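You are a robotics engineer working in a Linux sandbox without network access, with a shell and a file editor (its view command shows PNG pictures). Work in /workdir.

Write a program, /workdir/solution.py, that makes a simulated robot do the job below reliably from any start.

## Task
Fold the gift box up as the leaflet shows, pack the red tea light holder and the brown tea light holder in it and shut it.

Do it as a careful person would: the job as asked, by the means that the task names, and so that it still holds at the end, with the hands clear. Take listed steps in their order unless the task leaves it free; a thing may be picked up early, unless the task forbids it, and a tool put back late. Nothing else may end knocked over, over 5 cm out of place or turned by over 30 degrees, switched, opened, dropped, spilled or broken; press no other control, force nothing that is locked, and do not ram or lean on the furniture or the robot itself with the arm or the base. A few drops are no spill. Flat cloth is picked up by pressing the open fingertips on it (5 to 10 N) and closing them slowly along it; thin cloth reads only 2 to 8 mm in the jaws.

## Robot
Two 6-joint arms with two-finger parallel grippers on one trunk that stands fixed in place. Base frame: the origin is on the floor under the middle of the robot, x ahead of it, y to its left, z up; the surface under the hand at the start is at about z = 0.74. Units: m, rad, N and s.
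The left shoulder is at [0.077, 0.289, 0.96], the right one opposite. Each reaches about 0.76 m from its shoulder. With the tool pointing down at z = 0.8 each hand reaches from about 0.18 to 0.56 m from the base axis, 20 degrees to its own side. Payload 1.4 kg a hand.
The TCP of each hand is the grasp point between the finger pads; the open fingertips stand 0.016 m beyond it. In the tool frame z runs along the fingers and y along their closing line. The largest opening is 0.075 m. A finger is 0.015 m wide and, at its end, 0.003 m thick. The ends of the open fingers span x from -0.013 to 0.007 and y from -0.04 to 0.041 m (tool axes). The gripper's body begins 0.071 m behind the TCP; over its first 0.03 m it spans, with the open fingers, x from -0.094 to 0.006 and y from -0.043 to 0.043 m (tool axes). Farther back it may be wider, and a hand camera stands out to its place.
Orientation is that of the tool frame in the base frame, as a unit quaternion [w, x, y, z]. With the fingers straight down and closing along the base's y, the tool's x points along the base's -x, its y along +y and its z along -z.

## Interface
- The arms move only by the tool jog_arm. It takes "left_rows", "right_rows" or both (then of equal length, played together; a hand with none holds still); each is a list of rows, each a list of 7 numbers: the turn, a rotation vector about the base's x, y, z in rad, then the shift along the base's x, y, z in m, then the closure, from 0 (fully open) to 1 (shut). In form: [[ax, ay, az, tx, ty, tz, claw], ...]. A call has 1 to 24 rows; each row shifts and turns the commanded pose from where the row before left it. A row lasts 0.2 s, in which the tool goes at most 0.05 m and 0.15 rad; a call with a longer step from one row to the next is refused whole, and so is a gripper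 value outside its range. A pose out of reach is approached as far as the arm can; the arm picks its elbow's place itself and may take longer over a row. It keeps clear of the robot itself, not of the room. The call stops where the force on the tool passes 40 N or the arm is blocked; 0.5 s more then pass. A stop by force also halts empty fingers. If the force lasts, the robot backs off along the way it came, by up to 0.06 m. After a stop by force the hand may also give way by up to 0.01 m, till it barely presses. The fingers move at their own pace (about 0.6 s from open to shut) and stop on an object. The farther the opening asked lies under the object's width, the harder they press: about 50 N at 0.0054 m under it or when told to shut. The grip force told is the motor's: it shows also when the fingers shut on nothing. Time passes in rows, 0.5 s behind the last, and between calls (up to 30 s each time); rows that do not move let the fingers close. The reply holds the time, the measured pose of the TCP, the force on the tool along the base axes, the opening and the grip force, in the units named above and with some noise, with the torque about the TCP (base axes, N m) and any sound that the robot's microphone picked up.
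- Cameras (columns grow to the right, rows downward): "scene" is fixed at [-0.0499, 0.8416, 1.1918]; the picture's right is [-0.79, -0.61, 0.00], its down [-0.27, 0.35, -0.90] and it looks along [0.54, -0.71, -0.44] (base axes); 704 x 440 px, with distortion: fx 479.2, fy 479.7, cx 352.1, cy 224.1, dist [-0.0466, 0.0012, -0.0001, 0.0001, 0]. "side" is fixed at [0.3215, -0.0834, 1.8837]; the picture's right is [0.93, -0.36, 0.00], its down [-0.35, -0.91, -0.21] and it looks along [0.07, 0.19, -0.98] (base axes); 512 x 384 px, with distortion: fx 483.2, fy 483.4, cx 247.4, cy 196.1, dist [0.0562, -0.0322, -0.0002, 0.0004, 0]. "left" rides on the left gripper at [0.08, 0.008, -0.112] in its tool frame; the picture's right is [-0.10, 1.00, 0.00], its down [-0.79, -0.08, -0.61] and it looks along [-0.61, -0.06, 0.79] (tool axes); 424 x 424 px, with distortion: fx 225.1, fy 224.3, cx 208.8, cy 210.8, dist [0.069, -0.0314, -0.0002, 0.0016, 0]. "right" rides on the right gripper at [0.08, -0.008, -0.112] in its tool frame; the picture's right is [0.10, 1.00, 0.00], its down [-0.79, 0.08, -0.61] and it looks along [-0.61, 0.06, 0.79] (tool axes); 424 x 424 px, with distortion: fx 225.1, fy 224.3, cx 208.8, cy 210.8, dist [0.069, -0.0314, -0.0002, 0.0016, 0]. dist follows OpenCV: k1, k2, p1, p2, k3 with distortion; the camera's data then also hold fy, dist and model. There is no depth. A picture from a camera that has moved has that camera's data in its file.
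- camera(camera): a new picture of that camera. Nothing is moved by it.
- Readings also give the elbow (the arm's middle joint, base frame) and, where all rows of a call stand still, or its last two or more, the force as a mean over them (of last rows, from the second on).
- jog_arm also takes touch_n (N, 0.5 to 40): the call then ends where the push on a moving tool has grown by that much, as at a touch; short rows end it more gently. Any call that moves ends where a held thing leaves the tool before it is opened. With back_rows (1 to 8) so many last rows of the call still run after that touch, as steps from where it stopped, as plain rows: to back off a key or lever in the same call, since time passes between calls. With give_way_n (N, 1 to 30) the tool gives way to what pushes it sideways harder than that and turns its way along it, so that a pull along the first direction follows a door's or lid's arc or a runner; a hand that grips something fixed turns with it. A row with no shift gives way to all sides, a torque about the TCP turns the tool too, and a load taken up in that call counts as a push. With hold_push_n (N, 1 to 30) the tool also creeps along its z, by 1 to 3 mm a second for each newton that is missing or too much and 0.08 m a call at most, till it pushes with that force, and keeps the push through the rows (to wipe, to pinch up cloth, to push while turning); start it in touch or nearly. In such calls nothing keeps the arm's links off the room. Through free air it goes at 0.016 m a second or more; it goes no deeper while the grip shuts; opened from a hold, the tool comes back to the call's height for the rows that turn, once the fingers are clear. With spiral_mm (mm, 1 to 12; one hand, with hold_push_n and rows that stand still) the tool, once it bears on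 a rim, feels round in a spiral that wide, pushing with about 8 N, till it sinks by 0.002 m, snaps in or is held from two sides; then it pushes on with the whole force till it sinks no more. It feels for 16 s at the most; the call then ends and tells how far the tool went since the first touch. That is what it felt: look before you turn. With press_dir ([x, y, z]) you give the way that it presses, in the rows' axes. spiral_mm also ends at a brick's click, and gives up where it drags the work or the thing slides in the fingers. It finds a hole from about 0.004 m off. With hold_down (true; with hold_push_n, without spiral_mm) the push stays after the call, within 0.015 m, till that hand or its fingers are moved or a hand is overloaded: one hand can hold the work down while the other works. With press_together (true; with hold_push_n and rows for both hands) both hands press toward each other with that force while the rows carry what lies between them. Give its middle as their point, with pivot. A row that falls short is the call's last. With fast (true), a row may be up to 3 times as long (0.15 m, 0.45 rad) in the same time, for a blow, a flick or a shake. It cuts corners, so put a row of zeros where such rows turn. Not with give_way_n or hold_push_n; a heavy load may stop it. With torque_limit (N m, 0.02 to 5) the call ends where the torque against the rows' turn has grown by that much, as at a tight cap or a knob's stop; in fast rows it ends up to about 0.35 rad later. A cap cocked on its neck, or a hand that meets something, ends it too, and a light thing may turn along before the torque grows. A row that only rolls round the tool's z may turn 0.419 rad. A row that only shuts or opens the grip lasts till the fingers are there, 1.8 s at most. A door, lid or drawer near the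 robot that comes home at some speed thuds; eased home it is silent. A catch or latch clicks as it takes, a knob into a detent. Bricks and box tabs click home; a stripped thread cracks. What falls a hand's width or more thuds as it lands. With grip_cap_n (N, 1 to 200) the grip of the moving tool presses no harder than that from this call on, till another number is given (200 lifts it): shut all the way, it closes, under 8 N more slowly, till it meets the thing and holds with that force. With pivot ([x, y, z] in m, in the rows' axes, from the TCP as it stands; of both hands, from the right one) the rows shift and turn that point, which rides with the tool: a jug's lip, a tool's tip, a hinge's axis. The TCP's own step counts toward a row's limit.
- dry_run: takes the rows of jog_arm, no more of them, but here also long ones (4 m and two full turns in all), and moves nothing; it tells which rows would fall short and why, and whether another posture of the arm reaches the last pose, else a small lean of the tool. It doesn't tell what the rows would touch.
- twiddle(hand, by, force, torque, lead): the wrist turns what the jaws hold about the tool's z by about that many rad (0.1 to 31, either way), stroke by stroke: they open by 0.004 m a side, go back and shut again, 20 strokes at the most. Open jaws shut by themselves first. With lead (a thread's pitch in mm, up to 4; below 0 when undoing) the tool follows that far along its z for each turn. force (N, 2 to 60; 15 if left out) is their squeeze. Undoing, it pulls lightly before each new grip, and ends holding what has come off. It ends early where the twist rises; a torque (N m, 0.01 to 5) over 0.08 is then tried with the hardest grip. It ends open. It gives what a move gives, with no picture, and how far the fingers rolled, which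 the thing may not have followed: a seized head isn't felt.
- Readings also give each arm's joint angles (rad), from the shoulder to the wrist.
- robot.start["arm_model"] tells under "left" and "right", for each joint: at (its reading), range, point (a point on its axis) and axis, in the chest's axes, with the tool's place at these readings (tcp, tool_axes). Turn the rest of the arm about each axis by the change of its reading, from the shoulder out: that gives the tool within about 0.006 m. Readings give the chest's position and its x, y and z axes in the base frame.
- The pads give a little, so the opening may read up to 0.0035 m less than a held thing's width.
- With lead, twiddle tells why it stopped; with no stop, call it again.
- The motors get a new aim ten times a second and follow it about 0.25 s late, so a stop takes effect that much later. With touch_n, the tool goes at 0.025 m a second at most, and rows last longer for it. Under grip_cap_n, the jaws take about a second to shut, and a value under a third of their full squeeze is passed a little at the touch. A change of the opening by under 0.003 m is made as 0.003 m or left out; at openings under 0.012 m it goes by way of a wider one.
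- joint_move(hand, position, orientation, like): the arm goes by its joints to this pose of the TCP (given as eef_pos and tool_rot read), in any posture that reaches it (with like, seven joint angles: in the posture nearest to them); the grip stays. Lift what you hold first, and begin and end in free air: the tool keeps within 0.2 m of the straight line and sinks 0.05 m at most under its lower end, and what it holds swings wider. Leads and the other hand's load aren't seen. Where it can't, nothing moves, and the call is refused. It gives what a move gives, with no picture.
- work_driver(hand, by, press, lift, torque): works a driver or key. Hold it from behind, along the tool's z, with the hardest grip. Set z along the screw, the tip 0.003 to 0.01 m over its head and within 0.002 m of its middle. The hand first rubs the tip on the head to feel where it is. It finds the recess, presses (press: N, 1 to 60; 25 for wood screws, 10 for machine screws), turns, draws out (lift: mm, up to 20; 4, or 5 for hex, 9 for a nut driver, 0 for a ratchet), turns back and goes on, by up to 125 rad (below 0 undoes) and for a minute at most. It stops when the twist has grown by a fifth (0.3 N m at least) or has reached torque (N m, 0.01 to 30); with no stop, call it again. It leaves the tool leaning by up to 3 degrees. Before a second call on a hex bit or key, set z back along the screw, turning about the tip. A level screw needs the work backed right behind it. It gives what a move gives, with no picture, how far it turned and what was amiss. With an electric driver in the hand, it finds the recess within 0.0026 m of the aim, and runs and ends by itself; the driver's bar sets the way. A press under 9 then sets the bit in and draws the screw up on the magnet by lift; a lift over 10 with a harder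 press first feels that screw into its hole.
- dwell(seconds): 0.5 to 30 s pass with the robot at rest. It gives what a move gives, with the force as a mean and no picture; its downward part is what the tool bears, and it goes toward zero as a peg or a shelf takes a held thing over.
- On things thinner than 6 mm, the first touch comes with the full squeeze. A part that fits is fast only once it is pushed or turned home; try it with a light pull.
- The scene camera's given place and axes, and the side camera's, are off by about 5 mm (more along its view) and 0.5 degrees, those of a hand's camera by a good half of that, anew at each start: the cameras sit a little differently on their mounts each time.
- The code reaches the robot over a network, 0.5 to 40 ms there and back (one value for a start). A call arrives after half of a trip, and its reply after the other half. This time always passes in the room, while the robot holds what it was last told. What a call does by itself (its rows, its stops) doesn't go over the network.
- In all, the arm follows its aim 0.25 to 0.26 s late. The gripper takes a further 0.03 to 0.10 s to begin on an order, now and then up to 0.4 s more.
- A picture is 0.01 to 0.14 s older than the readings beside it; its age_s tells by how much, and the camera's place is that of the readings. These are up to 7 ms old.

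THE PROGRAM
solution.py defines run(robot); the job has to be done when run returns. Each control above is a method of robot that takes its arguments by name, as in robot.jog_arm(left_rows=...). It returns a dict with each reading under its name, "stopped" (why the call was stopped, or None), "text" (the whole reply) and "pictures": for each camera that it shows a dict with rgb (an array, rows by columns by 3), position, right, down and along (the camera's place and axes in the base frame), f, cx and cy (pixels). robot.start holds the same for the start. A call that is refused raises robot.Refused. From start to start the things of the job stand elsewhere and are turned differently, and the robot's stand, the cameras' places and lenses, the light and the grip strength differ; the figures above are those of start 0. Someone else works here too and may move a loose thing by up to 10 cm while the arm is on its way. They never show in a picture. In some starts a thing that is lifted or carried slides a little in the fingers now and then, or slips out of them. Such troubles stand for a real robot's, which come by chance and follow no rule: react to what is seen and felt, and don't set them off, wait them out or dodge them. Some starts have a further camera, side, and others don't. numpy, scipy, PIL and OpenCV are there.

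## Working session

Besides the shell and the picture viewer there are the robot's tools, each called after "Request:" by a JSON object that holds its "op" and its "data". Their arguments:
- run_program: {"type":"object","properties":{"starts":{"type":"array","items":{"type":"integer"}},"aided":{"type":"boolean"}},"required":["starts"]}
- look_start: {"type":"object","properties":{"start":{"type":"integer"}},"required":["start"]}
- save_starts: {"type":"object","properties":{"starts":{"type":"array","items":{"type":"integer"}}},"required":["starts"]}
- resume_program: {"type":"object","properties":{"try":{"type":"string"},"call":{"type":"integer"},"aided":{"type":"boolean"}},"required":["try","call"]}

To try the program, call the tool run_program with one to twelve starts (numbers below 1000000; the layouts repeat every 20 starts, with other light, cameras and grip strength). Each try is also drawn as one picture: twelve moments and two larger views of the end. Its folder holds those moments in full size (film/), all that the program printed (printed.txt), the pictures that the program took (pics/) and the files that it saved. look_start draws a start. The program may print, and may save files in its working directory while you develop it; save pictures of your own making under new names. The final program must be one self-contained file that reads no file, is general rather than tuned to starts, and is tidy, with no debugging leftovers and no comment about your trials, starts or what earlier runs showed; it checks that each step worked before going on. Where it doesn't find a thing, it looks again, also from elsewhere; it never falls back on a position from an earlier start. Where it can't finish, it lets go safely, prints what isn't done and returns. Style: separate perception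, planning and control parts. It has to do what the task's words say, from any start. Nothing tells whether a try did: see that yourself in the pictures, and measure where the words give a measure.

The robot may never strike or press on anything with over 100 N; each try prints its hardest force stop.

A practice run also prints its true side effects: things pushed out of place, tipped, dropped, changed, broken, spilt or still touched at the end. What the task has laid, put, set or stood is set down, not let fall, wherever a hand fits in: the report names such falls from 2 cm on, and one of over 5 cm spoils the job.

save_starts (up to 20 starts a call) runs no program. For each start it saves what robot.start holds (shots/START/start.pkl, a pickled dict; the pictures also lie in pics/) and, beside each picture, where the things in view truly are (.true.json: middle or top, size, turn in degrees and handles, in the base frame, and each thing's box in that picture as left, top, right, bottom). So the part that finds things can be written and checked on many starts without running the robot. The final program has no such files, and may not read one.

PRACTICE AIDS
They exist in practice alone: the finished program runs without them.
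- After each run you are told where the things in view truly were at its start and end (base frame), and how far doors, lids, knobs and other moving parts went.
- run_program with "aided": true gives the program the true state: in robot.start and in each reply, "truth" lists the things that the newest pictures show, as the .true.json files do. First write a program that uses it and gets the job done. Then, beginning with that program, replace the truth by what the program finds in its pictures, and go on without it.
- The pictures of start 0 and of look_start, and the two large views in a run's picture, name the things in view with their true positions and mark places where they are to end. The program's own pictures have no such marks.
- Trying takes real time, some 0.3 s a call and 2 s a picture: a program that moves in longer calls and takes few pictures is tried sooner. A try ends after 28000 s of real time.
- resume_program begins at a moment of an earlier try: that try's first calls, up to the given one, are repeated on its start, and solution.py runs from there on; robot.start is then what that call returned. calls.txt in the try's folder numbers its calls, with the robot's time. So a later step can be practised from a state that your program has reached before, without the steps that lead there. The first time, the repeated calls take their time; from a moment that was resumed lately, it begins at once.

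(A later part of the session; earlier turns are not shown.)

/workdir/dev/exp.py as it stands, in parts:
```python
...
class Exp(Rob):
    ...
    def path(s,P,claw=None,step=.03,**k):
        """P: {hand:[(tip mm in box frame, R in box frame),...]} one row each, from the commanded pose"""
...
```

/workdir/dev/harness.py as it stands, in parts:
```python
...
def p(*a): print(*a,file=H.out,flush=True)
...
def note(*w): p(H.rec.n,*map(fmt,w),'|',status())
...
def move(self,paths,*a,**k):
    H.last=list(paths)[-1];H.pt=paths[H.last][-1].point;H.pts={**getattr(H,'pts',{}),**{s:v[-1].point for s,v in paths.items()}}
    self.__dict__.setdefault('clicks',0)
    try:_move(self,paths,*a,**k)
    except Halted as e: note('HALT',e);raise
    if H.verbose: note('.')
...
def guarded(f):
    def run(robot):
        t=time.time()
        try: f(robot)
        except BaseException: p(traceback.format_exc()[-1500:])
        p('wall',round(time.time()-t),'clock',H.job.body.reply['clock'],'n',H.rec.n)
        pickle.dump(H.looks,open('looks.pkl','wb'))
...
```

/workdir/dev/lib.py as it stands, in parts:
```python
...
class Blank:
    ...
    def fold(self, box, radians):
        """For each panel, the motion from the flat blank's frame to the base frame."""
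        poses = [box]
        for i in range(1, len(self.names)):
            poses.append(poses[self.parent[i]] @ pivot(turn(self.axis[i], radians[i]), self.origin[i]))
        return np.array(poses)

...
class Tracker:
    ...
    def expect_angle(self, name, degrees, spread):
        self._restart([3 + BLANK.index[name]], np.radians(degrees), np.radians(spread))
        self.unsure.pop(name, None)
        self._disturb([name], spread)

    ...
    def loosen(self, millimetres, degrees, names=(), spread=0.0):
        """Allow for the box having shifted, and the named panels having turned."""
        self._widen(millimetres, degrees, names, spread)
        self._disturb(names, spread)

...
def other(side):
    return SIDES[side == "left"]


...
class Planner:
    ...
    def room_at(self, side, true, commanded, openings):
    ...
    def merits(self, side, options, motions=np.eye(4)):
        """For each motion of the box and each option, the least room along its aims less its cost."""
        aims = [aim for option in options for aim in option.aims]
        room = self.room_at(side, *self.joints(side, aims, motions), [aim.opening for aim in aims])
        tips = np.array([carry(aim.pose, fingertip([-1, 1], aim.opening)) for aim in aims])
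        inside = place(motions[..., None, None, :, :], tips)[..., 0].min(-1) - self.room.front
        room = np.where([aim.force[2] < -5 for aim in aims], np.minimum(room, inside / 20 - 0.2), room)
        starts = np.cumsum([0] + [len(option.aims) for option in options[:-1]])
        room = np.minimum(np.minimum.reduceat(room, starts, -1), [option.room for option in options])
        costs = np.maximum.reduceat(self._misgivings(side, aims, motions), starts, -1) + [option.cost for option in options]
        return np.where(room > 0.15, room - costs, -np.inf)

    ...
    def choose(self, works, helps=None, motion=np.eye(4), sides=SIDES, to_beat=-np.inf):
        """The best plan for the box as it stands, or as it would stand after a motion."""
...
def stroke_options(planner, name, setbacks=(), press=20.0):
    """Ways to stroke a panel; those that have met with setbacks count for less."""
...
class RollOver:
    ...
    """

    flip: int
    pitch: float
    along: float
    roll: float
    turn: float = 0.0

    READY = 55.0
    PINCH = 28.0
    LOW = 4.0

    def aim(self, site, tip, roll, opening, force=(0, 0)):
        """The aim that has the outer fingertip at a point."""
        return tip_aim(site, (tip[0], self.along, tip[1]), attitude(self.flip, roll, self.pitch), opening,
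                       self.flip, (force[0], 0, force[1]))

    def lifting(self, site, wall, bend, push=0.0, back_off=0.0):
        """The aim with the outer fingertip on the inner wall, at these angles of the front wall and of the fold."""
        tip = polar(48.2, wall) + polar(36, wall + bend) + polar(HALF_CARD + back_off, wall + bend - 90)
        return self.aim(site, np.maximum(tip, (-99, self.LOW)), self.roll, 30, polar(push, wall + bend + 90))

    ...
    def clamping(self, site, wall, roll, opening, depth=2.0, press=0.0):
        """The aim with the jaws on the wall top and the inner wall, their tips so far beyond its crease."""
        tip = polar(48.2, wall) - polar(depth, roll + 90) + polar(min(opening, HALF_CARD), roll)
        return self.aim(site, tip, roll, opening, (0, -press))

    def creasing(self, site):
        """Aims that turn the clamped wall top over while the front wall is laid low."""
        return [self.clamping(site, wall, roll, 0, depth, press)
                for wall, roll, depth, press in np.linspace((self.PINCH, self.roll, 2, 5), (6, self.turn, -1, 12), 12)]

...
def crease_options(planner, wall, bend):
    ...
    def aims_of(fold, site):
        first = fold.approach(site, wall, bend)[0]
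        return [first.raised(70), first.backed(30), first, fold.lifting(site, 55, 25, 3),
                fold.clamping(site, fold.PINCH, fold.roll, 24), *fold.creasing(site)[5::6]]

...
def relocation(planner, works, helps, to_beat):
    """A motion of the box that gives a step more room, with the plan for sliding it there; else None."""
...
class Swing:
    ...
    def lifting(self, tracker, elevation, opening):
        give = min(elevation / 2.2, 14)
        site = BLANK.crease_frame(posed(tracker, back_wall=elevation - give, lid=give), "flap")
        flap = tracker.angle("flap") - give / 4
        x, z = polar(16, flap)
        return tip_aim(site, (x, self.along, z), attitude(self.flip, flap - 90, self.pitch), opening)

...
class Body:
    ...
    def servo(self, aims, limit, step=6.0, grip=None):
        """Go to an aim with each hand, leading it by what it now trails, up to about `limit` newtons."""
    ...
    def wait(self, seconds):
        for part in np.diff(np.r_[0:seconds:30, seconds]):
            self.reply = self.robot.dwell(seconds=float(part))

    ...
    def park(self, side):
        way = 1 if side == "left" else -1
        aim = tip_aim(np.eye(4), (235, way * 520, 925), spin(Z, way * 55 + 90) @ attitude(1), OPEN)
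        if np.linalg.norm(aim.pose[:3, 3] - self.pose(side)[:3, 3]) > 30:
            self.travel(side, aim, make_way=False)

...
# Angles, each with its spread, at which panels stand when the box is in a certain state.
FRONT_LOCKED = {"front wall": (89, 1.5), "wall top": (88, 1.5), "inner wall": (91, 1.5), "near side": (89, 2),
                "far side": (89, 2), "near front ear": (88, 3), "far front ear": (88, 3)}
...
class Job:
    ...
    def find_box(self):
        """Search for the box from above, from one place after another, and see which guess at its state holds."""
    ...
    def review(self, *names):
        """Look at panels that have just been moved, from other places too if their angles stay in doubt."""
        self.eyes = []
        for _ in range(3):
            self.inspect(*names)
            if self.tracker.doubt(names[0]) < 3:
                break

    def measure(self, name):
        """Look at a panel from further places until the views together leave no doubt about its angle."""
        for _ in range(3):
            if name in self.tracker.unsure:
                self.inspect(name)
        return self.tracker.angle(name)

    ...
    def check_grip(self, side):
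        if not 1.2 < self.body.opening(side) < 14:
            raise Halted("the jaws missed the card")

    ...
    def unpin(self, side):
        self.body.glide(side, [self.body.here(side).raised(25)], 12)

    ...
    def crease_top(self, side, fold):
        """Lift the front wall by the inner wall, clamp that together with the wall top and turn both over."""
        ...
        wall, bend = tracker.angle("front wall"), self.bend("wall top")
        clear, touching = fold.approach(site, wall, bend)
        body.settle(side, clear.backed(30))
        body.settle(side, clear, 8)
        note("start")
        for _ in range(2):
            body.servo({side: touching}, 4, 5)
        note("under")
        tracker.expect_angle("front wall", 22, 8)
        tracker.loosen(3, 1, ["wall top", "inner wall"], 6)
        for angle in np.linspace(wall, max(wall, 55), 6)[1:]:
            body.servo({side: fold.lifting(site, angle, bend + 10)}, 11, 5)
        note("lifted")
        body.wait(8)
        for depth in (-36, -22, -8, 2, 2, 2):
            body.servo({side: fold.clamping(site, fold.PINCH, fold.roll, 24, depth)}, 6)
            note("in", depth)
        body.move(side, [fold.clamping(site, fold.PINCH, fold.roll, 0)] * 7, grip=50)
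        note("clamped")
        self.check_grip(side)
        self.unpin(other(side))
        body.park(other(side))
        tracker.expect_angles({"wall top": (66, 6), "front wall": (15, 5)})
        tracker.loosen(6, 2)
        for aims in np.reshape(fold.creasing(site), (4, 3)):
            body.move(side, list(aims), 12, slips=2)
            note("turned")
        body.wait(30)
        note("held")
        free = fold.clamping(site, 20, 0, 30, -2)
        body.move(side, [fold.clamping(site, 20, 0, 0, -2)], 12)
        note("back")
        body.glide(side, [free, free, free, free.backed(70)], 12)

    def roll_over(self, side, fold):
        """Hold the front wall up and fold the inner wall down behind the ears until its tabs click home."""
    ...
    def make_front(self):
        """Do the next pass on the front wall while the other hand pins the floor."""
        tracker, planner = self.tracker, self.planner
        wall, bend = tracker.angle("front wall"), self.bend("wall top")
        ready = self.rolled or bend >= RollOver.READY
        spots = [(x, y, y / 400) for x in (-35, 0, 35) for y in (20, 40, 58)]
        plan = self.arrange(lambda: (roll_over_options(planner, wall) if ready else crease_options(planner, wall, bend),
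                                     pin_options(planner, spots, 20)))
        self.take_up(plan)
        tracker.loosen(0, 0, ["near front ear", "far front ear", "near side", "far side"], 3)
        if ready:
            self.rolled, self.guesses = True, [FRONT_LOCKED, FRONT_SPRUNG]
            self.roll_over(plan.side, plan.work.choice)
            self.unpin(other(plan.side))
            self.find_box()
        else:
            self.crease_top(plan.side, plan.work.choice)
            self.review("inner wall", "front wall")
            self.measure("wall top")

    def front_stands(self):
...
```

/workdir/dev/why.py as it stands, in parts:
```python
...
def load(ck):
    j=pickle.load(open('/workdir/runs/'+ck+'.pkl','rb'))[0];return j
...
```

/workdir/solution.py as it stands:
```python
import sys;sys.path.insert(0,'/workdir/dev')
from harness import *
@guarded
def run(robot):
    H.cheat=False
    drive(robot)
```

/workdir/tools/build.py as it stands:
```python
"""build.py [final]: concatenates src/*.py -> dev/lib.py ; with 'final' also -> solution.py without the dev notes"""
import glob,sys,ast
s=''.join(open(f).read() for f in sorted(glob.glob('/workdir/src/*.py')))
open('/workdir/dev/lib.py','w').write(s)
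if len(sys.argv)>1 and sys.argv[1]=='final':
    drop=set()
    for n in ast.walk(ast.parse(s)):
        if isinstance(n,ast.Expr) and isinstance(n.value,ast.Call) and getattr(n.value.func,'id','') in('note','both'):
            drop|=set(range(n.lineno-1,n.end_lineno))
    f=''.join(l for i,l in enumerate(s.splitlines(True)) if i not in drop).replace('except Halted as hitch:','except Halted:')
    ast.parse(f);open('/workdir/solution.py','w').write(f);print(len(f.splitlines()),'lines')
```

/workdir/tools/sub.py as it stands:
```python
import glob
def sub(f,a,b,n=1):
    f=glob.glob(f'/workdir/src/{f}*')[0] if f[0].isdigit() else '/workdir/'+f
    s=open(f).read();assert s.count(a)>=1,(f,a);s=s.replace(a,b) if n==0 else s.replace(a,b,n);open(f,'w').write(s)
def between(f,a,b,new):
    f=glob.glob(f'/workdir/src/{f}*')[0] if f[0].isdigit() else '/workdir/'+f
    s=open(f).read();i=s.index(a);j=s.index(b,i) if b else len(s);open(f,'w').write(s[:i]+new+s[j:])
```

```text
truly, at the start (base frame, m): gift box middle [0.368, 0.016, 0.741], turned 3.0 degrees; tea light holder middle [0.296, -0.259, 0.749], turned -158.0 degrees; gift box inside top [0.368, 0.017, 0.743], turned 3.0 degrees; tea light holder middle [0.489, -0.215, 0.749], turned 74.0 degrees; gift box left side middle [0.257, 0.009, 0.741], turned to 0.0 degrees (shut 90.0, open 0.0); maple band middle [0.325, -0.393, 0.746], turned -90.0 degrees; mill head middle [0.435, -0.393, 0.759], turned -90.0 degrees; gift box left back ear middle [0.252, 0.114, 0.741], turned to 0.0 degrees (shut 90.0, open 0.0); gift box left front ear middle [0.264, -0.098, 0.741], turned to -0.0 degrees (shut 90.0, open 0.0); gift box back wall middle [0.362, 0.121, 0.741], turned to -0.0 degrees (shut 90.0, open 0.0); gift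 box front wall middle [0.374, -0.09, 0.741], turned to -0.0 degrees (shut 90.0, open 0.0); mill collar middle [0.355, -0.488, 0.748], turned -90.0 degrees; gift box wall top middle [0.376, -0.117, 0.741], turned to -0.0 degrees (shut 90.0, open 0.0); gift box inner wall middle [0.377, -0.144, 0.741], turned to 0.0 degrees (shut 90.0, open 0.0); mill knob middle [0.455, -0.488, 0.75], turned -90.0 degrees; gift box left lid wing middle [0.256, 0.219, 0.741], turned to 0.0 degrees (shut 90.0, open 0.0)
truly, at the end (base frame, m): gift box middle [0.345, 0.008, 0.742], turned 8.0 degrees; tea light holder middle [0.296, -0.259, 0.749], turned -158.0 degrees; gift box inside top [0.345, 0.01, 0.743], turned 8.0 degrees; tea light holder middle [0.489, -0.215, 0.749], turned 74.0 degrees; gift box right lid wing middle [0.395, 0.227, 0.76], turned to 96.9 degrees (shut 90.0, open 0.0); gift box lid middle [0.316, 0.213, 0.741], turned to 0.0 degrees (shut 90.0, open 0.0); gift box lid flap middle [0.303, 0.308, 0.742], turned to 0.3 degrees (shut 90.0, open 0.0); pyramid post middle [0.39, 0.442, 0.8], turned -90.0 degrees; mill collar middle [0.355, -0.488, 0.748], turned -90.0 degrees; gift box right back ear middle [0.393, 0.097, 0.766], turned to 83.5 degrees (shut 90.0, open 0.0); gift box back wall middle [0.331, 0.113, 0.742], turned to -0.0 degrees (shut 90.0, open 0.0); maple band middle [0.325, -0.393, 0.746], turned -90.0 degrees; gift box left lid wing middle [0.216, 0.202, 0.742], turned to 0.3 degrees (shut 90.0, open 0.0); gift box left back ear middle [0.275, 0.081, 0.766], turned to 82.9 degrees (shut 90.0, open 0.0); pyramid post middle [0.39, 0.502, 0.8], turned -90.0 degrees; turned tree middle [0.295, 0.477, 0.765], turned -90.0 degrees
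truly, parts that move: gift box left side turns from 90 (shut) to 0 (open) degrees: 0 at the start, 0 to 142.8 on the way, 89.8 at the end; gift box left back ear turns from 90 (shut) to 0 (open) degrees: 0 at the start, -18.8 to 139.8 on the way, 82.9 at the end; gift box left front ear turns from 90 (shut) to 0 (open) degrees: -0 at the start, -18.8 to 139.5 on the way, 89.6 at the end; gift box back wall turns from 90 (shut) to 0 (open) degrees: -0 at the start, -0.8 to 1.3 on the way, -0 at the end; gift box front wall turns from 90 (shut) to 0 (open) degrees: -0 at the start, -0.2 to 91.2 on the way, 89.4 at the end; gift box wall top turns from 90 (shut) to 0 (open) degrees: -0 at the start, -0 to 108.6 on the way, 94.7 at the end; gift box inner wall turns from 90 (shut) to 0 (open) degrees: 0 at the start, -0.1 to 108.5 on the way, 84.3 at the end; gift box left lid wing turns from 90 (shut) to 0 (open) degrees: 0 at the start, 0 to 0.3 on the way, 0.3 at the end

start 60: the program ran to its end; ended at 2126 s after 815 calls; force stops 0; side effects: none; picture: runs/095_start60/film.png
truly, at the start (base frame, m): gift box middle [0.386, 0.145, 0.741], turned 23.0 degrees; tea light holder middle [0.436, -0.12, 0.749], turned 142.0 degrees; gift box inside top [0.385, 0.147, 0.743], turned 23.0 degrees; tea light holder middle [0.593, -0.068, 0.749], turned -109.0 degrees; maple band middle [0.325, -0.243, 0.746], turned -90.0 degrees; gift box left back ear middle [0.243, 0.198, 0.741], turned to 0.0 degrees (shut 90.0, open 0.0); gift box left side middle [0.284, 0.101, 0.741], turned to 0.0 degrees (shut 90.0, open 0.0); gift box back wall middle [0.344, 0.242, 0.741], turned to -0.0 degrees (shut 90.0, open 0.0); mill head middle [0.435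, -0.243, 0.759], turned -90.0 degrees; gift box left front ear middle [0.326, 0.003, 0.741], turned to -0.0 degrees (shut 90.0, open 0.0); gift box left lid wing middle [0.211, 0.298, 0.741], turned to 0.0 degrees (shut 90.0, open 0.0); gift box inner wall middle [0.449, -0.002, 0.741], turned to 0.0 degrees (shut 90.0, open 0.0); gift box lid middle [0.304, 0.335, 0.741], turned to -0.0 degrees (shut 90.0, open 0.0); mill collar middle [0.355, -0.338, 0.748], turned -90.0 degrees; gift box wall top middle [0.438, 0.023, 0.741], turned to -0.0 degrees (shut 90.0, open 0.0); gift box front wall middle [0.427, 0.048, 0.741], turned to -0.0 degrees (shut 90.0, open 0.0)
truly, at the end (base frame, m): gift box middle [0.42, 0.091, 0.741], turned 0.0 degrees; tea light holder middle [0.375, 0.09, 0.752], turned 158.0 degrees; gift box inside top [0.42, 0.093, 0.743], turned 0.0 degrees; tea light holder middle [0.468, 0.093, 0.752], turned -154.0 degrees; gift box lid middle [0.42, 0.098, 0.789], turned to 92.8 degrees (shut 90.0, open 0.0); gift box left lid wing middle [0.339, 0.094, 0.77], turned to 94.2 degrees (shut 90.0, open 0.0); gift box left side middle [0.333, 0.09, 0.766], turned to 89.3 degrees (shut 90.0, open 0.0); gift box left back ear middle [0.359, 0.169, 0.766], turned to 89.4 degrees (shut 90.0, open 0.0); gift box wall top middle [0.42, 0.012, 0.79], turned to 89.0 degrees (shut 90.0, open 0.0); gift box back wall middle [0.419, 0.173, 0.766], turned to 87.9 degrees (shut 90.0, open 0.0); gift box lid flap middle [0.42, 0.02, 0.768], turned to 87.0 degrees (shut 90.0, open 0.0); gift box inner wall middle [0.42, 0.016, 0.766], turned to 90.2 degrees (shut 90.0, open 0.0); gift box right lid wing middle [0.5, 0.095, 0.77], turned to 95.7 degrees (shut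 90.0, open 0.0); gift box left front ear middle [0.363, 0.012, 0.766], turned to 89.6 degrees (shut 90.0, open 0.0); gift box right back ear middle [0.479, 0.17, 0.766], turned to 89.4 degrees (shut 90.0, open 0.0); gift box front wall middle [0.42, 0.009, 0.766], turned to 89.4 degrees (shut 90.0, open 0.0)
truly, parts that move: gift box left back ear turns from 90 (shut) to 0 (open) degrees: 0 at the start, -28 to 139.7 on the way, 89.4 at the end; gift box left side turns from 90 (shut) to 0 (open) degrees: 0 at the start, 0 to 146.7 on the way, 89.3 at the end; gift box back wall turns from 90 (shut) to 0 (open) degrees: -0 at the start, -1.3 to 90.5 on the way, 87.9 at the end; gift box left front ear turns from 90 (shut) to 0 (open) degrees: -0 at the start, -28 to 140.1 on the way, 89.6 at the end; gift box left lid wing turns from 90 (shut) to 0 (open) degrees: 0 at the start, 0 to 157.5 on the way, 94.2 at the end; gift box inner wall turns from 90 (shut) to 0 (open) degrees: 0 at the start, -0.1 to 109.4 on the way, 90.2 at the end; gift box lid turns from 90 (shut) to 0 (open) degrees: -0 at the start, -0.8 to 92.8 on the way, 92.8 at the end; gift box wall top turns from 90 (shut) to 0 (open) degrees: -0 at the start, -0.1 to 106 on the way, 89 at the end

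start 74: the program ran to its end; ended at 2386 s after 930 calls; force stops 2, the hardest at 40 N; side effects: none; picture: runs/095_start74/film.png
truly, at the start (base frame, m): gift box middle [0.378, 0.092, 0.741], turned -14.0 degrees; tea light holder middle [0.598, -0.157, 0.749], turned -108.0 degrees; gift box inside top [0.378, 0.093, 0.743], turned -14.0 degrees; tea light holder middle [0.385, -0.173, 0.749], turned -91.0 degrees; maple band middle [0.325, -0.293, 0.746], turned -90.0 degrees; mill head middle [0.435, -0.293, 0.759], turned -90.0 degrees; gift box left front ear middle [0.245, 0.013, 0.741], turned to -0.0 degrees (shut 90.0, open 0.0); gift box left side middle [0.27, 0.118, 0.741], turned to 0.0 degrees (shut 90.0, open 0.0); gift box inner wall middle [0.34, -0.064, 0.741], turned to 0.0 degrees (shut 90.0, open 0.0); gift box front wall middle [0.353, -0.011, 0.741], turned to -0.0 degrees (shut 90.0, open 0.0); gift box wall top middle [0.346, -0.038, 0.741], turned to -0.0 degrees (shut 90.0, open 0.0); mill collar middle [0.355, -0.388, 0.748], turned -90.0 degrees; gift box left back ear middle [0.295, 0.22, 0.741], turned to 0.0 degrees (shut 90.0, open 0.0); gift box right front ear middle [0.46, -0.039, 0.741], turned to -0.0 degrees (shut 90.0, open 0.0); mill knob middle [0.455, -0.388, 0.75], turned -90.0 degrees; gift box back wall middle [0.403, 0.195, 0.741], turned to -0.0 degrees (shut 90.0, open 0.0)
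truly, at the end (base frame, m): gift box middle [0.375, 0.012, 0.741], turned -2.0 degrees; tea light holder middle [0.331, 0.014, 0.752], turned -61.0 degrees; gift box inside top [0.375, 0.014, 0.743], turned -2.0 degrees; tea light holder middle [0.409, 0.014, 0.752], turned 134.0 degrees; gift box lid middle [0.375, 0.019, 0.788], turned to 93.3 degrees (shut 90.0, open 0.0); gift box back wall middle [0.377, 0.095, 0.766], turned to 87.4 degrees (shut 90.0, open 0.0); gift box right back ear middle [0.437, 0.089, 0.766], turned to 89.4 degrees (shut 90.0, open 0.0); gift box right lid wing middle [0.455, 0.014, 0.77], turned to 96.7 degrees (shut 90.0, open 0.0); gift box right side middle [0.462, 0.01, 0.766], turned to 89.7 degrees (shut 90.0, open 0.0); gift box left back ear middle [0.318, 0.093, 0.766], turned to 89.4 degrees (shut 90.0, open 0.0); gift box wall top middle [0.373, -0.066, 0.789], turned to 93.9 degrees (shut 90.0, open 0.0); gift box left lid wing middle [0.295, 0.019, 0.77], turned to 96.0 degrees (shut 90.0, open 0.0); gift box left side middle [0.288, 0.015, 0.766], turned to 89.7 degrees (shut 90.0, open 0.0); gift box lid flap middle [0.373, -0.058, 0.768], turned to 86.3 degrees (shut 90.0, open 0.0); gift box inner wall middle [0.373, -0.062, 0.765], turned to 85.3 degrees (shut 90.0, open 0.0); gift box front wall middle [0.373, -0.069, 0.766], turned to 89.4 degrees (shut 90.0, open 0.0)
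truly, parts that move: gift box left front ear turns from 90 (shut) to 0 (open) degrees: -0 at the start, -19.4 to 139.6 on the way, 89.6 at the end; gift box left side turns from 90 (shut) to 0 (open) degrees: 0 at the start, 0 to 143 on the way, 89.7 at the end; gift box inner wall turns from 90 (shut) to 0 (open) degrees: 0 at the start, 0 to 109.5 on the way, 85.3 at the end; gift box front wall turns from 90 (shut) to 0 (open) degrees: -0 at the start, -0.1 to 90.9 on the way, 89.4 at the end; gift box wall top turns from 90 (shut) to 0 (open) degrees: -0 at the start, -0.1 to 105 on the way, 93.9 at the end; gift box left back ear turns from 90 (shut) to 0 (open) degrees: 0 at the start, -19.3 to 139.4 on the way, 89.4 at the end; gift box right front ear turns from 90 (shut) to 0 (open) degrees: -0 at the start, -38.6 to 138.9 on the way, 89.6 at the end; gift box back wall turns from 90 (shut) to 0 (open) degrees: -0 at the start, -0.7 to 90.5 on the way, 87.4 at the end
```

```bash
cd /workdir; tools/s $(ls runs | grep ^095)
```

```text
## 095_start41
20 survey;101 S1;188 S2;206 T;241 E1;278 E2;286 HITCH no free way;330 E3;358 E4;501 R;580 W1;621 HITCH no free way;675 W2;705 P;745 B;772 H1;799 H2;847 D;wall 1388 clock 2194.6 n 848;
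## 095_start42
20 survey;130 S1;220 S2;254 T;289 E1;325 E2;361 E3;387 E4;627 R;781 W1;859 W2;905 P;946 B;970 H1;997 H2;1045 D;wall 1581 clock 2576.5 n 1046;
## 095_start45
20 survey;118 S1;214 S2;231 T;266 E1;304 E2;364 E3;401 E4;499 R;580 W1;655 W2;686 P;731 B;756 H1;784 H2;UNFINISHED the box was lost from sight;842 fail;wall 1462 clock 2234.9 n 843;
## 095_start46
20 survey;106 S1;202 S2;220 T;255 E1;366 E2;391 E3;418 E4;518 R;579 W1;654 W2;686 P;726 B;753 H1;782 H2;830 D;wall 1391 clock 2116.8 n 831;
## 095_start47
20 survey;174 S1;297 S2;314 T;338 E1;376 E2;457 E3;473 HITCH row 3 (row 3: the arm would meet the other arm; short by 0.018 m and 0.0 rad);517 E4;618 R;710 W1;800 W2;866 P;913 B;938 H1;974 H2;1023 D;wall 1597 clock 2640.0 n 1024;
## 095_start49
20 survey;193 HITCH the box was not recognised;241 S1;350 S2;367 T;438 E1;476 E2;512 E3;548 E4;664 R;763 W1;824 W2;854 P;894 B;918 H1;949 H2;952 HITCH the box was not recognised;961 HITCH the box was not recognised;970 HITCH the box was not recognised;979 HITCH the box was not recognised;988 HITCH the box was not recognised;UNFINISHED 5 attempts have failed;994 fail;wall 1632 clock 2670.5 n 995;
## 095_start51
20 survey;107 S1;226 S2;258 T;307 E1;364 E2;399 E3;421 E4;531 R;625 W1;700 W2;762 P;799 B;837 H1;870 H2;923 D;wall 1539 clock 2449.0 n 924;
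## 095_start52
21 survey;105 S1;199 S2;217 T;240 E1;265 E2;301 E3;325 E4;403 HITCH the jaws missed the card;439 HITCH the jaws missed the card;474 HITCH the jaws missed the card;509 HITCH the jaws missed the card;544 HITCH the jaws missed the card;580 HITCH the jaws missed the card;UNFINISHED 7 attempts have failed;588 fail;wall 982 clock 1496.9 n 589;
## 095_start53
20 survey;160 S1;297 S2;330 T;354 E1;392 E2;473 E3;511 E4;622 R;702 W1;762 W2;809 P;847 B;876 H1;905 H2;954 D;wall 1507 clock 2439.4 n 955;
## 095_start55
21 survey;145 S1;217 S2;235 T;258 E1;293 E2;331 E3;357 E4;500 R;583 W1;
## 095_start60
21 survey;101 S1;199 S2;233 T;271 E1;307 E2;341 E3;366 E4;468 R;561 W1;619 W2;666 P;708 B;740 H1;766 H2;814 D;wall 1394 clock 2124.5 n 815;
## 095_start74
20 survey;172 S1;249 S2;266 T;321 E1;357 E2;397 HITCH no free way;410 E3;435 E4;532 R;643 W1;719 W2;767 P;808 B;847 H1;877 H2;929 D;wall 1455 clock 2384.5 n 930;
```

```bash
cd /workdir; tail -3 runs/095_start55/out.txt | cut -c1-200; tail -c 600 runs/095_start55/printed.txt; tail -3 runs/095_start55/calls.txt; echo; N=48 tools/g 095_start52 | sed -n '/plan.*Roll/,$p' | grep -v " in -\|look l\|plan.*Twist\|plan.*Stroke"
```

```text
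581   look l q0.87/0.99 j[ 2 -1 -1] T=86(95) LF=89~(90?) RW=94~(97) err [10 -5 -1]
583   look l q0.89/0.98 j[ 1 -1  0] LF=68~(90?) RW=94(97) err [ 9 -5 -1]
583 === MARK W1 t 1477 L90 LB83 LF90 F89 T95 I84 R90 RB84 RF90 RW97 (345, 8, 1, 8.0, 0)
581 1473.6 s camera
582 1477.1 s jog_arm
583 1477.1 s camera

334 plan right 0 RollOver(flip=-1, pitch=0, along=-25, roll=-42, turn=40) [-31. 20. 1] | l [3 -15
347 start | r [-25 -193 4. ] w30 g0 | I6 T9
349 under | r [-24 -171 2] F[0 0 -1] w30 g0 | I6 T9
354 lifted | r [-27 -115 76] F[1 1 1] w30 g1 | I14 T21 F49
359 in 2 | r [-26 -126 19] F[0 1 -1] w24 g0 | I8 T12 F26
360 in 2 | r [-22 -122 19] w24 g0 | I8 T12 F26
361 in 2 | r [-25 -124. 18] F[0 -1 1] w24 g0 | I8 T12 F26
362 clamped | r [-24 -119 23] F[0 -2 1] w2 g57 | I3 T17 F30
366 turned | r [-25 -121 18] F[0 -2 -6] w2 g57 | I2 T38 F23
367 turned | r [-26 -125 10] F[0 -1 -5] w2 g57 | I2 T73 F12
368 turned | r [-26 -126 7] F[1 0 -8] w2 g56 | I6 T97 F5
369 turned | r [-26 -124 17] F[0 -2 -15] w2 g57 | I11 T106 F13 RF96
370 held | r [-26 -124 16] F[0 -2 -15] w2 g56 | I10 T108 F12 RF97
371 back | r [-25 -128. 13] F[0 0 3] w2 g56 | I6 T73 F13
374 look r q0.81/0.95 j[0 -3 -1] F=12~(15) T=66~(64) I=17~(6) err [-7 3 0]
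376 look r q0.59/0.94 j[-1 0 0] F=9~(15) T=52(64) I=-3(6) err [-7 3 0]
376 plan right 0 RollOver(flip=-1, pitch=0, along=-25, roll=-42, turn=40) [-31. 20. 1] | r [-27 -71
384 look r q0.92/0.96 j[2 -2 2] T=52(64) I=-3(6) err [-8 4 0]
388 start | r [-25 -162 34] w30 g0 | I6 T64 F15
390 under | r [-24 -149 41] F[0 -1 2] w30 g0 | I7 T69 F19
395 lifted | r [-25 -93 74. ] w30 g0 | I8 T64 F17
400 in 2 | r [-25 -124 20] F[0 1 -1] w24 g0 | I5 T45
401 in 2 | r [-24 -124 19] F[0 1 -2] w24 g0 | I5 T45
402 in 2 | r [-25. -124 18] F[0 1 -1] w24 g0 | I5 T44
403 clamped | r [-24 -120 22] F[0 -1 1] w0 g0 | I5 T44 F4
403 HITCH the jaws missed the card | r [-24 -120 22] F[0 -1 1] w0 g0 | I5 T44 F4
411 plan right 0 RollOver(flip=-1, pitch=0, along=-25, roll=-42, turn=40) [-31. 20. 1] | l [-18 58
420 look r q0.93/0.98 j[-1 1 0] F=8~(9) T=55~(51) I=-3(5) err [-7 3 0]
424 start | r [-25 -163 28] w30 g0 | I5 T51 F9
426 under | r [-25 -152 34] F[0 -1 2] w30 g0 | I5 T51 F9
431 lifted | r [-27 -92 74] F[0 -1 2] w30 g0 | I8 T64 F15
```

```bash
cd /workdir && sed -n '/^class Pinch/,/^def posed/p' src/50_planning.py; sed -n '/def still_fits/,/^class Stroke/p' src/50_planning.py
```

```text
class Pinch:
    """The jaws take an upright wall from above, to slide the box over the table."""

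    name: str
    flip: int
    pitch: float
    along: float

    def aim(self, tracker, opening):
        site = BLANK.crease_frame(tracker.panel_poses(), self.name)
        middle = -3.3 if self.name == "front wall" else 30 / np.tan(np.radians(tracker.angle(self.name)))
        height = 19 if self.name.endswith("wing") else 25
        return tip_aim(site, (middle, self.along, height), attitude(self.flip, 0, self.pitch), opening)


def pinch_options(planner):
    tracker, options = planner.tracker, []
    for name in ("near side", "far side", "front wall", "near wing", "far wing"):
        if 55 < tracker.angle(name) < 110 and (tracker.angle("back wall") < 5 or not name.endswith("wing")):
            pinches = [Pinch(name, *choice) for choice in product((1, -1), (0, -15, 15, -28, 28), (0, -30, 30))]
            options += planner.rate_card_room(
                [Option(pinch, [pinch.aim(tracker, 34).raised(55), pinch.aim(tracker, 34)],
                        abs(pinch.pitch) / 150 + abs(pinch.along) / 500 + 0.1 * name.endswith("wing"))
                 for pinch in pinches], [name, "wall top", "inner wall"])
    return options


def part_way(box, motion, share):
    """The motions that take the box these shares of the way, turning it about its middle."""
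    middle, share = box[:3, 3], np.asarray(share, float)
    yaw = np.arctan2(motion[..., 1, 0], motion[..., 0, 0])
    shift = place(motion, middle) - middle
    return frame(origin=shift * share[..., None]) @ pivot(turn(Z, yaw * share), middle)


def relocation(planner, works, helps, to_beat):
    """A motion of the box that gives a step more room, with the plan for sliding it there; else None."""
    tracker, box = planner.tracker, planner.tracker.box
    goals = np.array(list(product(range(240, 461, 18), range(-100, 301, 33), range(-45, 46, 15))), float)
    motions = frame(spin(Z, goals[:, 2]), np.c_[goals[:, :2], np.full(len(goals), box[2, 3])]) @ inverse(box)
    edges = place(tracker.panel_poses()[BLANK.edge_panel], BLANK.edge_point)[::5]
    least = np.minimum(planner.room.clearance(edges) - 3, 4)
    for share in (1, 0.75, 0.5, 0.25):
        moved = carry(part_way(box, motions, share), edges)
        motions = motions[(planner.room.clearance(moved) > (least if share < 1 else 4)).all(1)]
    motions = motions[place(motions, box[:3, 3])[:, 0] > planner.room.front + 55]
    pinches = pinch_options(planner)
    if not (len(motions) and pinches and works):
        return None
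    slides = np.array([np.minimum(planner.merits(side, pinches, motions), planner.merits(side, pinches)) for side in SIDES])
    effort = np.linalg.norm(carry(motions, edges) - edges, axis=-1).max(1) / 2000
    effort += np.maximum(0.5 - slides.max((0, 2)), 0)
    passing = np.array([planner.room.clearance(carry(part_way(box, motions, share), edges)) for share in (0.5, 0.75, 1)])
    effort += np.maximum(np.minimum(planner.room.clearance(edges), 15) - passing, 0).max((0, 2)) / 30
    motions, slides, effort = motions[effort < 1], slides[:, effort < 1], effort[effort < 1]
    hopes = np.array([planner.merits(side, works, motions).max(1) for side in SIDES])
    if helps:
        some = helps[::1 + len(helps) // 60]
        hopes = np.minimum(hopes, [planner.merits(other(side), some, motions).max(1) + 0.1 for side in SIDES])
    hopes, best = hopes.max(0) - effort, None
    for i in np.argsort(-hopes)[:40]:
        if hopes[i] <= to_beat:
            break
        merit = planner.choose(works, helps, motions[i], to_beat=to_beat + effort[i]).merit - effort[i]
        if merit > to_beat + 0.01:
            side, k = np.unravel_index(slides[:, i].argmax(), slides[:, i].shape)
            to_beat, best = merit, (motions[i], Plan(merit, SIDES[side], pinches[k]))
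    return best


def posed(tracker, **angles):
    def still_fits(self, plan, name):
        """Whether a stroke that was planned earlier still has room."""
        site = BLANK.crease_frame(self.tracker.panel_poses(), name)
        option = Option(plan.work.choice, plan.work.choice.key_aims(site)[:len(plan.work.aims)])
        return self.merits(plan.side, [option])[0] > 0

    def route(self, side, reading, aim, opening, others):
        """Aims that lead through free air from the present joint readings to the aim, and their room.

        The straight way in joint space is compared with many that pass through two via points.
        """
        arm, card = self.tracker.arms[side], self.card()
        ends = np.array([self.tracker.hand_pose(side, reading), aim.pose])
        goal = self.tracker.joints_for(side, aim.pose)[1]
        chance = np.random.default_rng(0)
        shifts = chance.normal(size=(160, 2, 3)) * (80, 80, 110) * chance.random((160, 1, 1))
        shifts[..., 2] = abs(shifts[..., 2])
        shifts[:8] = np.arange(8)[:, None, None] * 25 * Z
        vias = self.tracker.joints_for(side, frame(origin=shifts) @ ends)[1]
        vias = vias[~np.isnan(vias).any((1, 2))]
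        if not len(vias):
            return [], -np.inf
        paths = np.concatenate([np.linspace(reading, vias[:, 0], 5), np.linspace(vias[:, 0], vias[:, 1], 21)[1:],
                                np.linspace(vias[:, 1], goal, 5)[1:]]).swapaxes(0, 1)
        poses = self.tracker.hand_pose(side, paths)
        spheres = arm.spheres(paths, opening)
        apart = cKDTree(others).query(spheres, k=6)
        room = np.min([self.room_at(side, paths + self.tracker.state[Tracker.OFFSETS[side]], paths, opening),
                       self.card_room(card, frame(origin=-10 * Z) @ poses, opening),
                       (poses[..., 2, 3] - ends[:, 2, 3].min() + 18) / 12], 0)
        room += np.maximum(0.5 - room[:, :1], 0) * np.clip(1.6 - np.arange(29) / 5, 0, 1)
        room += np.maximum(1 - room[:, -1:], 0) * (np.arange(29) > 24)
        apart = ((apart[0] - np.tile(SPHERE_RADII, 2)[apart[1]]).min(-1) - SPHERE_RADII + 10).min(-1) / 25
        room = np.minimum(np.minimum(room, apart), 1)[:, 1:].min(1)
        best = np.argmax(room - np.linalg.norm(np.diff(poses[..., :3, 3], axis=1), axis=-1).sum(1) / 1000)
        kept = paths[best, [*range(4, 25, 2), 28]]
        kept = kept[np.r_[abs(np.diff(kept, axis=0)).max(1) > 1e-3, True]]
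        return [Aim(pose, aim.opening) for pose in self.tracker.hand_pose(side, kept)], room[best]


@dataclass
class Stroke:
```

```bash
cd /workdir && export OMP_NUM_THREADS=1 OPENBLAS_NUM_THREADS=1; free -m | head -2; cat > /tmp/a.py <<'EOF'
import sys,resource;sys.path.insert(0,'/workdir/dev')
from harness import *
j=pickle.load(open('/workdir/runs/095_start55/ck583.pkl','rb'))[0];T=j.tracker;P=j.planner
rss=lambda:resource.getrusage(resource.RUSAGE_SELF).ru_maxrss//1000
t=time.time();print(rss())
w=stroke_options(P,'near wing');pl=P.choose(w);print(len(w),pl.merit,time.time()-t,rss())
m=relocation(P,w,None,max(pl.merit+.15,-1));print(m and m[1].merit,time.time()-t,rss())
EOF
timeout 500 python3 /tmp/a.py
```

```text
               total        used        free      shared  buff/cache   available
Mem:            3984         370        2778          13        1083        3614
110
104 -inf 0.08952999114990234 114
0.9634619901588736 7.280055284500122 1005
```

```bash
cd /workdir && cat > /tmp/e.py <<'EOF'
from sub import *
sub('50','''        aims = [aim for option in options for aim in option.aims]
        room = self.room_at(side, *self.joints''','''        if motions.ndim == 3 and len(motions) > 16:
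            return np.concatenate([self.merits(side, options, motions[k:k + 16]) for k in range(0, len(motions), 16)])
        aims = [aim for option in options for aim in option.aims]
        room = self.room_at(side, *self.joints''')
sub('50','READY = 55.0','READY = 50.0')
sub('50','''    def creasing(self, site):
        """Aims that turn the clamped wall top over while the front wall is laid low."""
        return [self.clamping(site, wall, roll, 0, depth, press)
                for wall, roll, depth, press in np.linspace((self.PINCH, self.roll, 2, 5), (6, self.turn, -1, 12), 12)]''',
'''    def clamping_roll(self, bend):
        return max(self.roll, self.PINCH + bend - 92)

    def creasing(self, site, bend):
        """Aims that turn the clamped wall top over while the front wall is laid low."""
        steps = np.linspace((self.PINCH, self.clamping_roll(bend), 2, 5), (6, self.turn, -1, 12), 12)
        return [self.clamping(site, wall, roll, 0, depth, press) for wall, roll, depth, press in steps]''')
sub('50','*fold.creasing(site)[5::6]]','*fold.creasing(site, bend)[5::6]]')
between('70','        tracker.expect_angle("front wall", 22, 8)','        free = fold.clamping','''        tracker.expect_angle("front wall", 22, 8)
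        tracker.loosen(3, 1, ["wall top", "inner wall"], 6)
        for angle in np.linspace(wall, 55 if wall < 10 else fold.PINCH, 6)[1:]:
            body.servo({side: fold.lifting(site, angle, bend + 10)}, 11, 5)
        note("lifted")
        body.wait(8)
        roll = fold.clamping_roll(bend)
        for depth in (-36, -22, -8, 2, 2, 2):
            body.servo({side: fold.clamping(site, fold.PINCH, roll, 24, depth)}, 6)
            note("in", depth)
        body.move(side, [fold.clamping(site, fold.PINCH, roll, 0)] * 7, grip=50)
        note("clamped")
        self.check_grip(side)
        self.unpin(other(side))
        body.park(other(side))
        self.guesses = [FRONT_CREASED, {}]
        tracker.loosen(6, 2, ["wall top"], 20)
        body.move(side, fold.creasing(site, bend), 12, slips=2)
        note("turned")
        body.wait(30)
''')
sub('70','''FRONT_LOCKED = {''','''FRONT_CREASED = {"front wall": (13, 3), "wall top": (65, 3), "inner wall": (6, 3)}
FRONT_LOCKED = {''')
sub('70','''            self.roll_over(plan.side, plan.work.choice)
            self.unpin(other(plan.side))
            self.find_box()
        else:
            self.crease_top(plan.side, plan.work.choice)
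            self.review("inner wall", "front wall")
            self.measure("wall top")
''','''            self.roll_over(plan.side, plan.work.choice)
            self.unpin(other(plan.side))
        else:
            self.crease_top(plan.side, plan.work.choice)
        self.find_box()
''')
sub('dev/harness.py',"p('wall',round(time.time()-t),","import resource;p('wall',round(time.time()-t),'MB',resource.getrusage(resource.RUSAGE_SELF).ru_maxrss//1000,")
EOF
PYTHONPATH=tools python3 /tmp/e.py; python3 tools/build.py; export OMP_NUM_THREADS=1 OPENBLAS_NUM_THREADS=1; python3 /tmp/a.py; W=190 tools/k 095_start49 949 962; echo; W=170 tools/k 095_start45 784 843
```

```text
110
104 -inf 0.08882761001586914 114
0.9634619901588736 6.749444484710693 152
949 === MARK H2 t 2560 B43 F89 D7 LW93 T91 I88 P61 RW98 (392, 71, 0, 1.0, 0)
949 plan left 1.0 Straddle(1, p0, a0, r-32) Tuck(flip=1, pitch=0, along=0, roll=40) | l [33.7 50.7 187.8] f10 w75 g0 | B43 F89 D7 LW93 T91 I88 P61 RW98
952 look r q0.36/0.95 j[0 0 0] T=83(91) B=41~(43) D=17~(7) LF=81~(90) RF=82(90) RB=81(86) err [-8 -5 -1]
952 HITCH the box was not recognised | r [-2.9 -103. 100.3] f7 w0 g40 | B43 F89 D7 LW93 T91 I88 P61 RW98
958 look l q0.85/0.95 j[-1 2 -2] T=85(91) B=53~(43) D=-1~(7) LF=80~(90) RF=81(90) err [-7 -7 -1]
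958 look l q0.16/0.71 j[0 0 0] T=83(91) B=55~(43) D=55~(7) P=60~(61) LF=81~(90) RF=82(90) err [-8 -5 -1]
958 plan left 1.0 Straddle(1, p0, a0, r-32) Tuck(flip=1, pitch=0, along=0, roll=40) | l [-17.8 54.8 235.8] f5 w75 g0 | B43 F89 D7 LW93 T91 I88 P61 RW98
961 look r q0.28/0.96 j[0 0 0] T=85(91) B=53~(43) D=-1~(7) LF=80~(90) RF=81(90) err [-7 -7 -1]
961 HITCH the box was not recognised | r [3.4 -102.3 99.8] f8 w0 g24 | B43 F89 D7 LW93 T91 I88 P61 RW98
UNFINISHED 5 attempts have failed
wall 1632 clock 2670.5 n 995

784 === MARK H2 t 2115 RW96 P60 D6 I90 T90 B42 F89 LW94 (350, -4, 0, -1.0, 0)
784 plan left 1.0 Straddle(1, p0, a0, r-32) Tuck(flip=1, pitch=0, along=0, roll=40) | l [31.5 47.3 186.6] f3 w75 g0 | RW96 P60 D6 I90 T90 B42 F89 LW94
787 look r q0.65/0.95 j[-2 -2 1] T=85(90) B=56~(42) D=7~(6) LF=84~(90) RF=82(90) err [-5 4 1]
793 look l q0.63/0.70 j[-8 -3 -1] T=85(90) B=41(38) D=7(6) P=61(70) LF=83~(90) RF=82(90) err [-4 6 -1]
794 gape 110 l[-7 112 118] F[1 -7 -4] w75 r[-7 -80 35] F[1 3 0] w0 RW96 P87 D37 B22 LW94 (351, -7, 1, -2.0, 0)
795 gape 90 l[-7 99 115] F[0 -8 -3] w75 r[-7 -79 35] F[1 3 0] w0 RW96 P81 D56 B11 LW94 (351, -8, 1, -2.0, 0)
796 gape 75 l[-6 94 104] F[0 -9 -3] w75 r[-7 -79 35] F[1 3 0] w0 RW96 P81 D70 B0 LW94 (351, -8, 1, -2.0, 0)
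797 gape 60 l[-5 90 102] F[1 -14 -7] w75 r[-7 -79 35] F[1 3 0] w0 RW96 P81 D73 B-0 LW94 (351, -8, 1, -2.0, 0)
798 gape 45 l[-4 86 101] F[1 -19 -11] w75 r[-7 -79 35] F[1 3 0] w0 RW96 P82 D75 B-0 LW94 (351, -8, 1, -2.0, 0)
799 gape 35 l[-4 84 100] F[2 -22 -14] w75 r[-7 -79 35] F[1 3 0] w0 RW96 P82 D76 B-0 LW94 (351, -8, 1, -2.0, 0)
800 gape 28 l[-3 83 100] F[2 -24 -17] w75 r[-7 -79 35] F[1 3 0] w0 RW96 P82 D76 B-0 LW94 (351, -8, 1, -2.0, 0)
802 backed l[-4 89 93] F[2 -25 -18] w58 r[-7 -79 35] F[0 3 0] w0 RW96 P82 D81 B-0 LW94 (351, -9, 0, -2.0, 0)
804 look r q0.21/0.75 j[0 0 0] T=85(89) B=88(0) D=70~(48) P=61(94) LF=83~(91) err [8 128 2]
807 push 22.0 70 l[-2 157 73] F[-1 -1 -2] w58 r[4 47 86] F[0 1 -1] w0 RW96 P94 D47 B0 LW94 (338, -128, 0, -4.0, 0)
808 push 22.0 85 l[-3 157 70] F[-1 0 0] w58 r[3 53 80] F[0 0 -1] w0 RW96 P98 D47 B0 LW94 (338, -128, 0, -4.0, 0)
809 push 22.0 100 l[-4 158 70] F[-1 0 1] w58 r[1 58 73] w0 RW96 P98 D47 B0 LW94 (338, -128, 0, -4.0, 0)
810 push 22.0 112 l[-4 159 73] F[-1 0 0] w58 r[3 67 74] w0 RW96 P96 D47 B1 LW94 (338, -129, 0, -4.0, 0)
811 push 22.0 112 l[-5 158 74] w58 r[2 67 73] F[0 -1 1] w0 RW96 P95 D47 B1 LW94 (338, -129, 0, -4.0, 0)
812 down 0.3 l[-4 157 74] w58 r[2 64 71] F[0 -1 1] w0 RW96 P94 D47 B1 LW94 (338, -129, 0, -4.0, 0)
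813 down 0.6 l[-3 160 69] F[0 -1 0] w58 r[4 67 70] F[0 -1 1] w0 RW96 P97 D45 B0 LW94 (337, -132, 0, -5.0, 0)
814 down 0.9 l[-3 174 60] F[-1 1 1] w58 r[5 77 63] F[0 -1 1] w0 RW96 P97 D39 B0 LW94 (332, -145, 0, -5.0, 0)
815 down 1 l[-3 175 59] w58 r[5 78 60] F[0 -1 1] w0 RW96 P98 D38 B0 LW94 (332, -145, 0, -5.0, 0)
816 down 1 l[-4 176 58] w58 r[5 80 61] F[0 -1 1] w0 RW96 P97 D38 B0 LW94 (331, -147, 0, -6.0, 0)
818 look r q0.15/0.71 j[0 0 0] T=85(89) B=88(0) D=82~(38) P=90(97) LF=83~(91) err [16 147 4]
820 press 15 l[-4 176 58] w58 r[2 99 63] F[0 0 0] w0 RW96 P97 D38 B0 LW94 (331, -147, 0, -6.0, 0)
821 press 5 l[-4 176 58] w58 r[5 101 56] F[0 0 0] w0 RW96 P96 D38 B0 LW94 (331, -147, 0, -6.0, 0)
822 press 1 l[-4 176 58] w58 r[4 100 51] F[0 -1 1] w0 RW96 P96 D38 B0 LW94 (331, -147, 0, -6.0, 0)
823 press 1 l[-4 176 58] w58 r[3 99 49] F[0 -1 1] w0 RW96 P96 D38 B0 LW94 (331, -147, 0, -6.0, 0)
825 held l[-10 213 104] w75 r[4 102 49] F[0 -1 1] w0 RW96 P68 D39 B4 LW94 (330, -150, 0, -6.0, 0)
828 look l q0.46/0.74 j[0 0 0] T=85(89) B=88(7) D=91(39) P=89(67) LF=83~(91) err [17 150 5]
828 look l q0.60/0.84 j[-6 19 0] T=80~(89) B=54~(7) D=73~(39) P=69~(67) LF=99~(91) err [14 130 -2]
831 look l q0.23/0.58 j[0 0 0] T=80~(89) B=54~(7) D=73~(39) P=69~(67) LF=99~(91) err [14 130 -2]
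833 look l q0.50/0.79 j[0 0 0] T=80~(89) B=54~(7) D=73~(39) P=69~(67) LF=99~(91) err [14 130 -2]
835 look r q0.16/0.65 j[0 0 0] F=90~(89) T=80~(89) I=93~(90) B=54~(7) D=73~(39) P=69~(67) L=90~(89) LF=99~(91) LB=82~(82) LW=94~(94) R=88~(89) RF=82~(91) RB=81~(83) RW=94
837 look l q0.19/0.69 j[0 0 0] F=90~(89) T=80~(89) I=93~(90) B=54~(7) D=73~(39) P=69~(67) L=90~(89) LF=99~(91) LB=82~(82) LW=94~(94) R=88~(89) RF=82~(91) RB=81~(83) RW=94
839 look l q0.47/0.78 j[0 0 0] F=90~(89) T=80~(89) I=93~(90) B=54~(7) D=73~(39) P=69~(67) L=90~(89) LF=99~(91) LB=82~(82) LW=94~(94) R=88~(89) RF=82~(91) RB=81~(83) RW=94
842 look l q0.39/0.67 j[0 0 0] F=90~(89) T=80~(89) I=93~(90) B=54~(7) D=73~(39) P=69~(67) L=90~(89) LF=99~(91) LB=82~(82) LW=94~(94) R=88~(89) RF=82~(91) RB=81~(83) RW=94
UNFINISHED the box was lost from sight
842 === MARK fail t 2235 RW96 P67 D39 I90 T89 B7 F89 LW94 (330, -150, 0, -7.0, 0)
wall 1462 clock 2234.9 n 843
```

```bash
cd /workdir && python3 tools/mont.py view/m.png 3 1 runs/095_start49/look952.jpg runs/095_start49/look193.jpg runs/095_start49/look961.jpg; sed -n '/    def observe(self/,/    def observe_either/p' src/30_tracker.py
```

```text
    def observe(self, view, search=0.0):
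        """Fit the estimate to a hand camera's view, if need be searching so far round for the box.

        Tells whether most of the outline is found where the fit puts it; a poor fit is not taken over.
        """
        self._restart(np.arange(30, 36), 0, self.SLACK_SPREAD)
        self._widen(0.5, 0.15, [name for name in BLANK.names if abs(self.angle(name)) > 5], 0.5)
        before, side = deepcopy((self.state, self.covariance, self.unsure)), view.side
        state = self._fit_box(view, search)
        self._suspect(state, view)
        views, settled = self.recent[-2:] + [(view, self._box(state))], []
        for name in sorted(self.unsure, key=BLANK.index.get):
            degrees, lead = self._scan(state, views, name)
            state[3 + BLANK.index[name]] = np.radians(degrees)
            self._restart([3 + BLANK.index[name]], np.radians(degrees), np.radians(2.0 if lead > 12 else 5.0))
            if len(views) > 1 and lead > 25:
                settled.append(name)
        everything = np.ones(len(BLANK.names), bool)
        state, information = self._settle(state, (4, 3, 2.5), view, np.linalg.inv(self.covariance), everything)
        self.quality = self._share_found(state, view, everything)
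        if self.quality > self.GOOD_FIT:
            self.state, self.covariance = state, np.linalg.inv(information)
            self.correction[side] = self._place_camera(state, view) @ inverse(
                self.arms[side].pose(view.reading + state[self.OFFSETS[side]]))
            self.recent.append((view, self.box))
            self.unsure = {name: prior for name, prior in self.unsure.items() if name not in settled}
        else:
            self.state, self.covariance, self.unsure = before
        view.pose = self.camera_pose(view)
        return self.quality > self.GOOD_FIT

    def observe_either(self, view, guesses, search):
```

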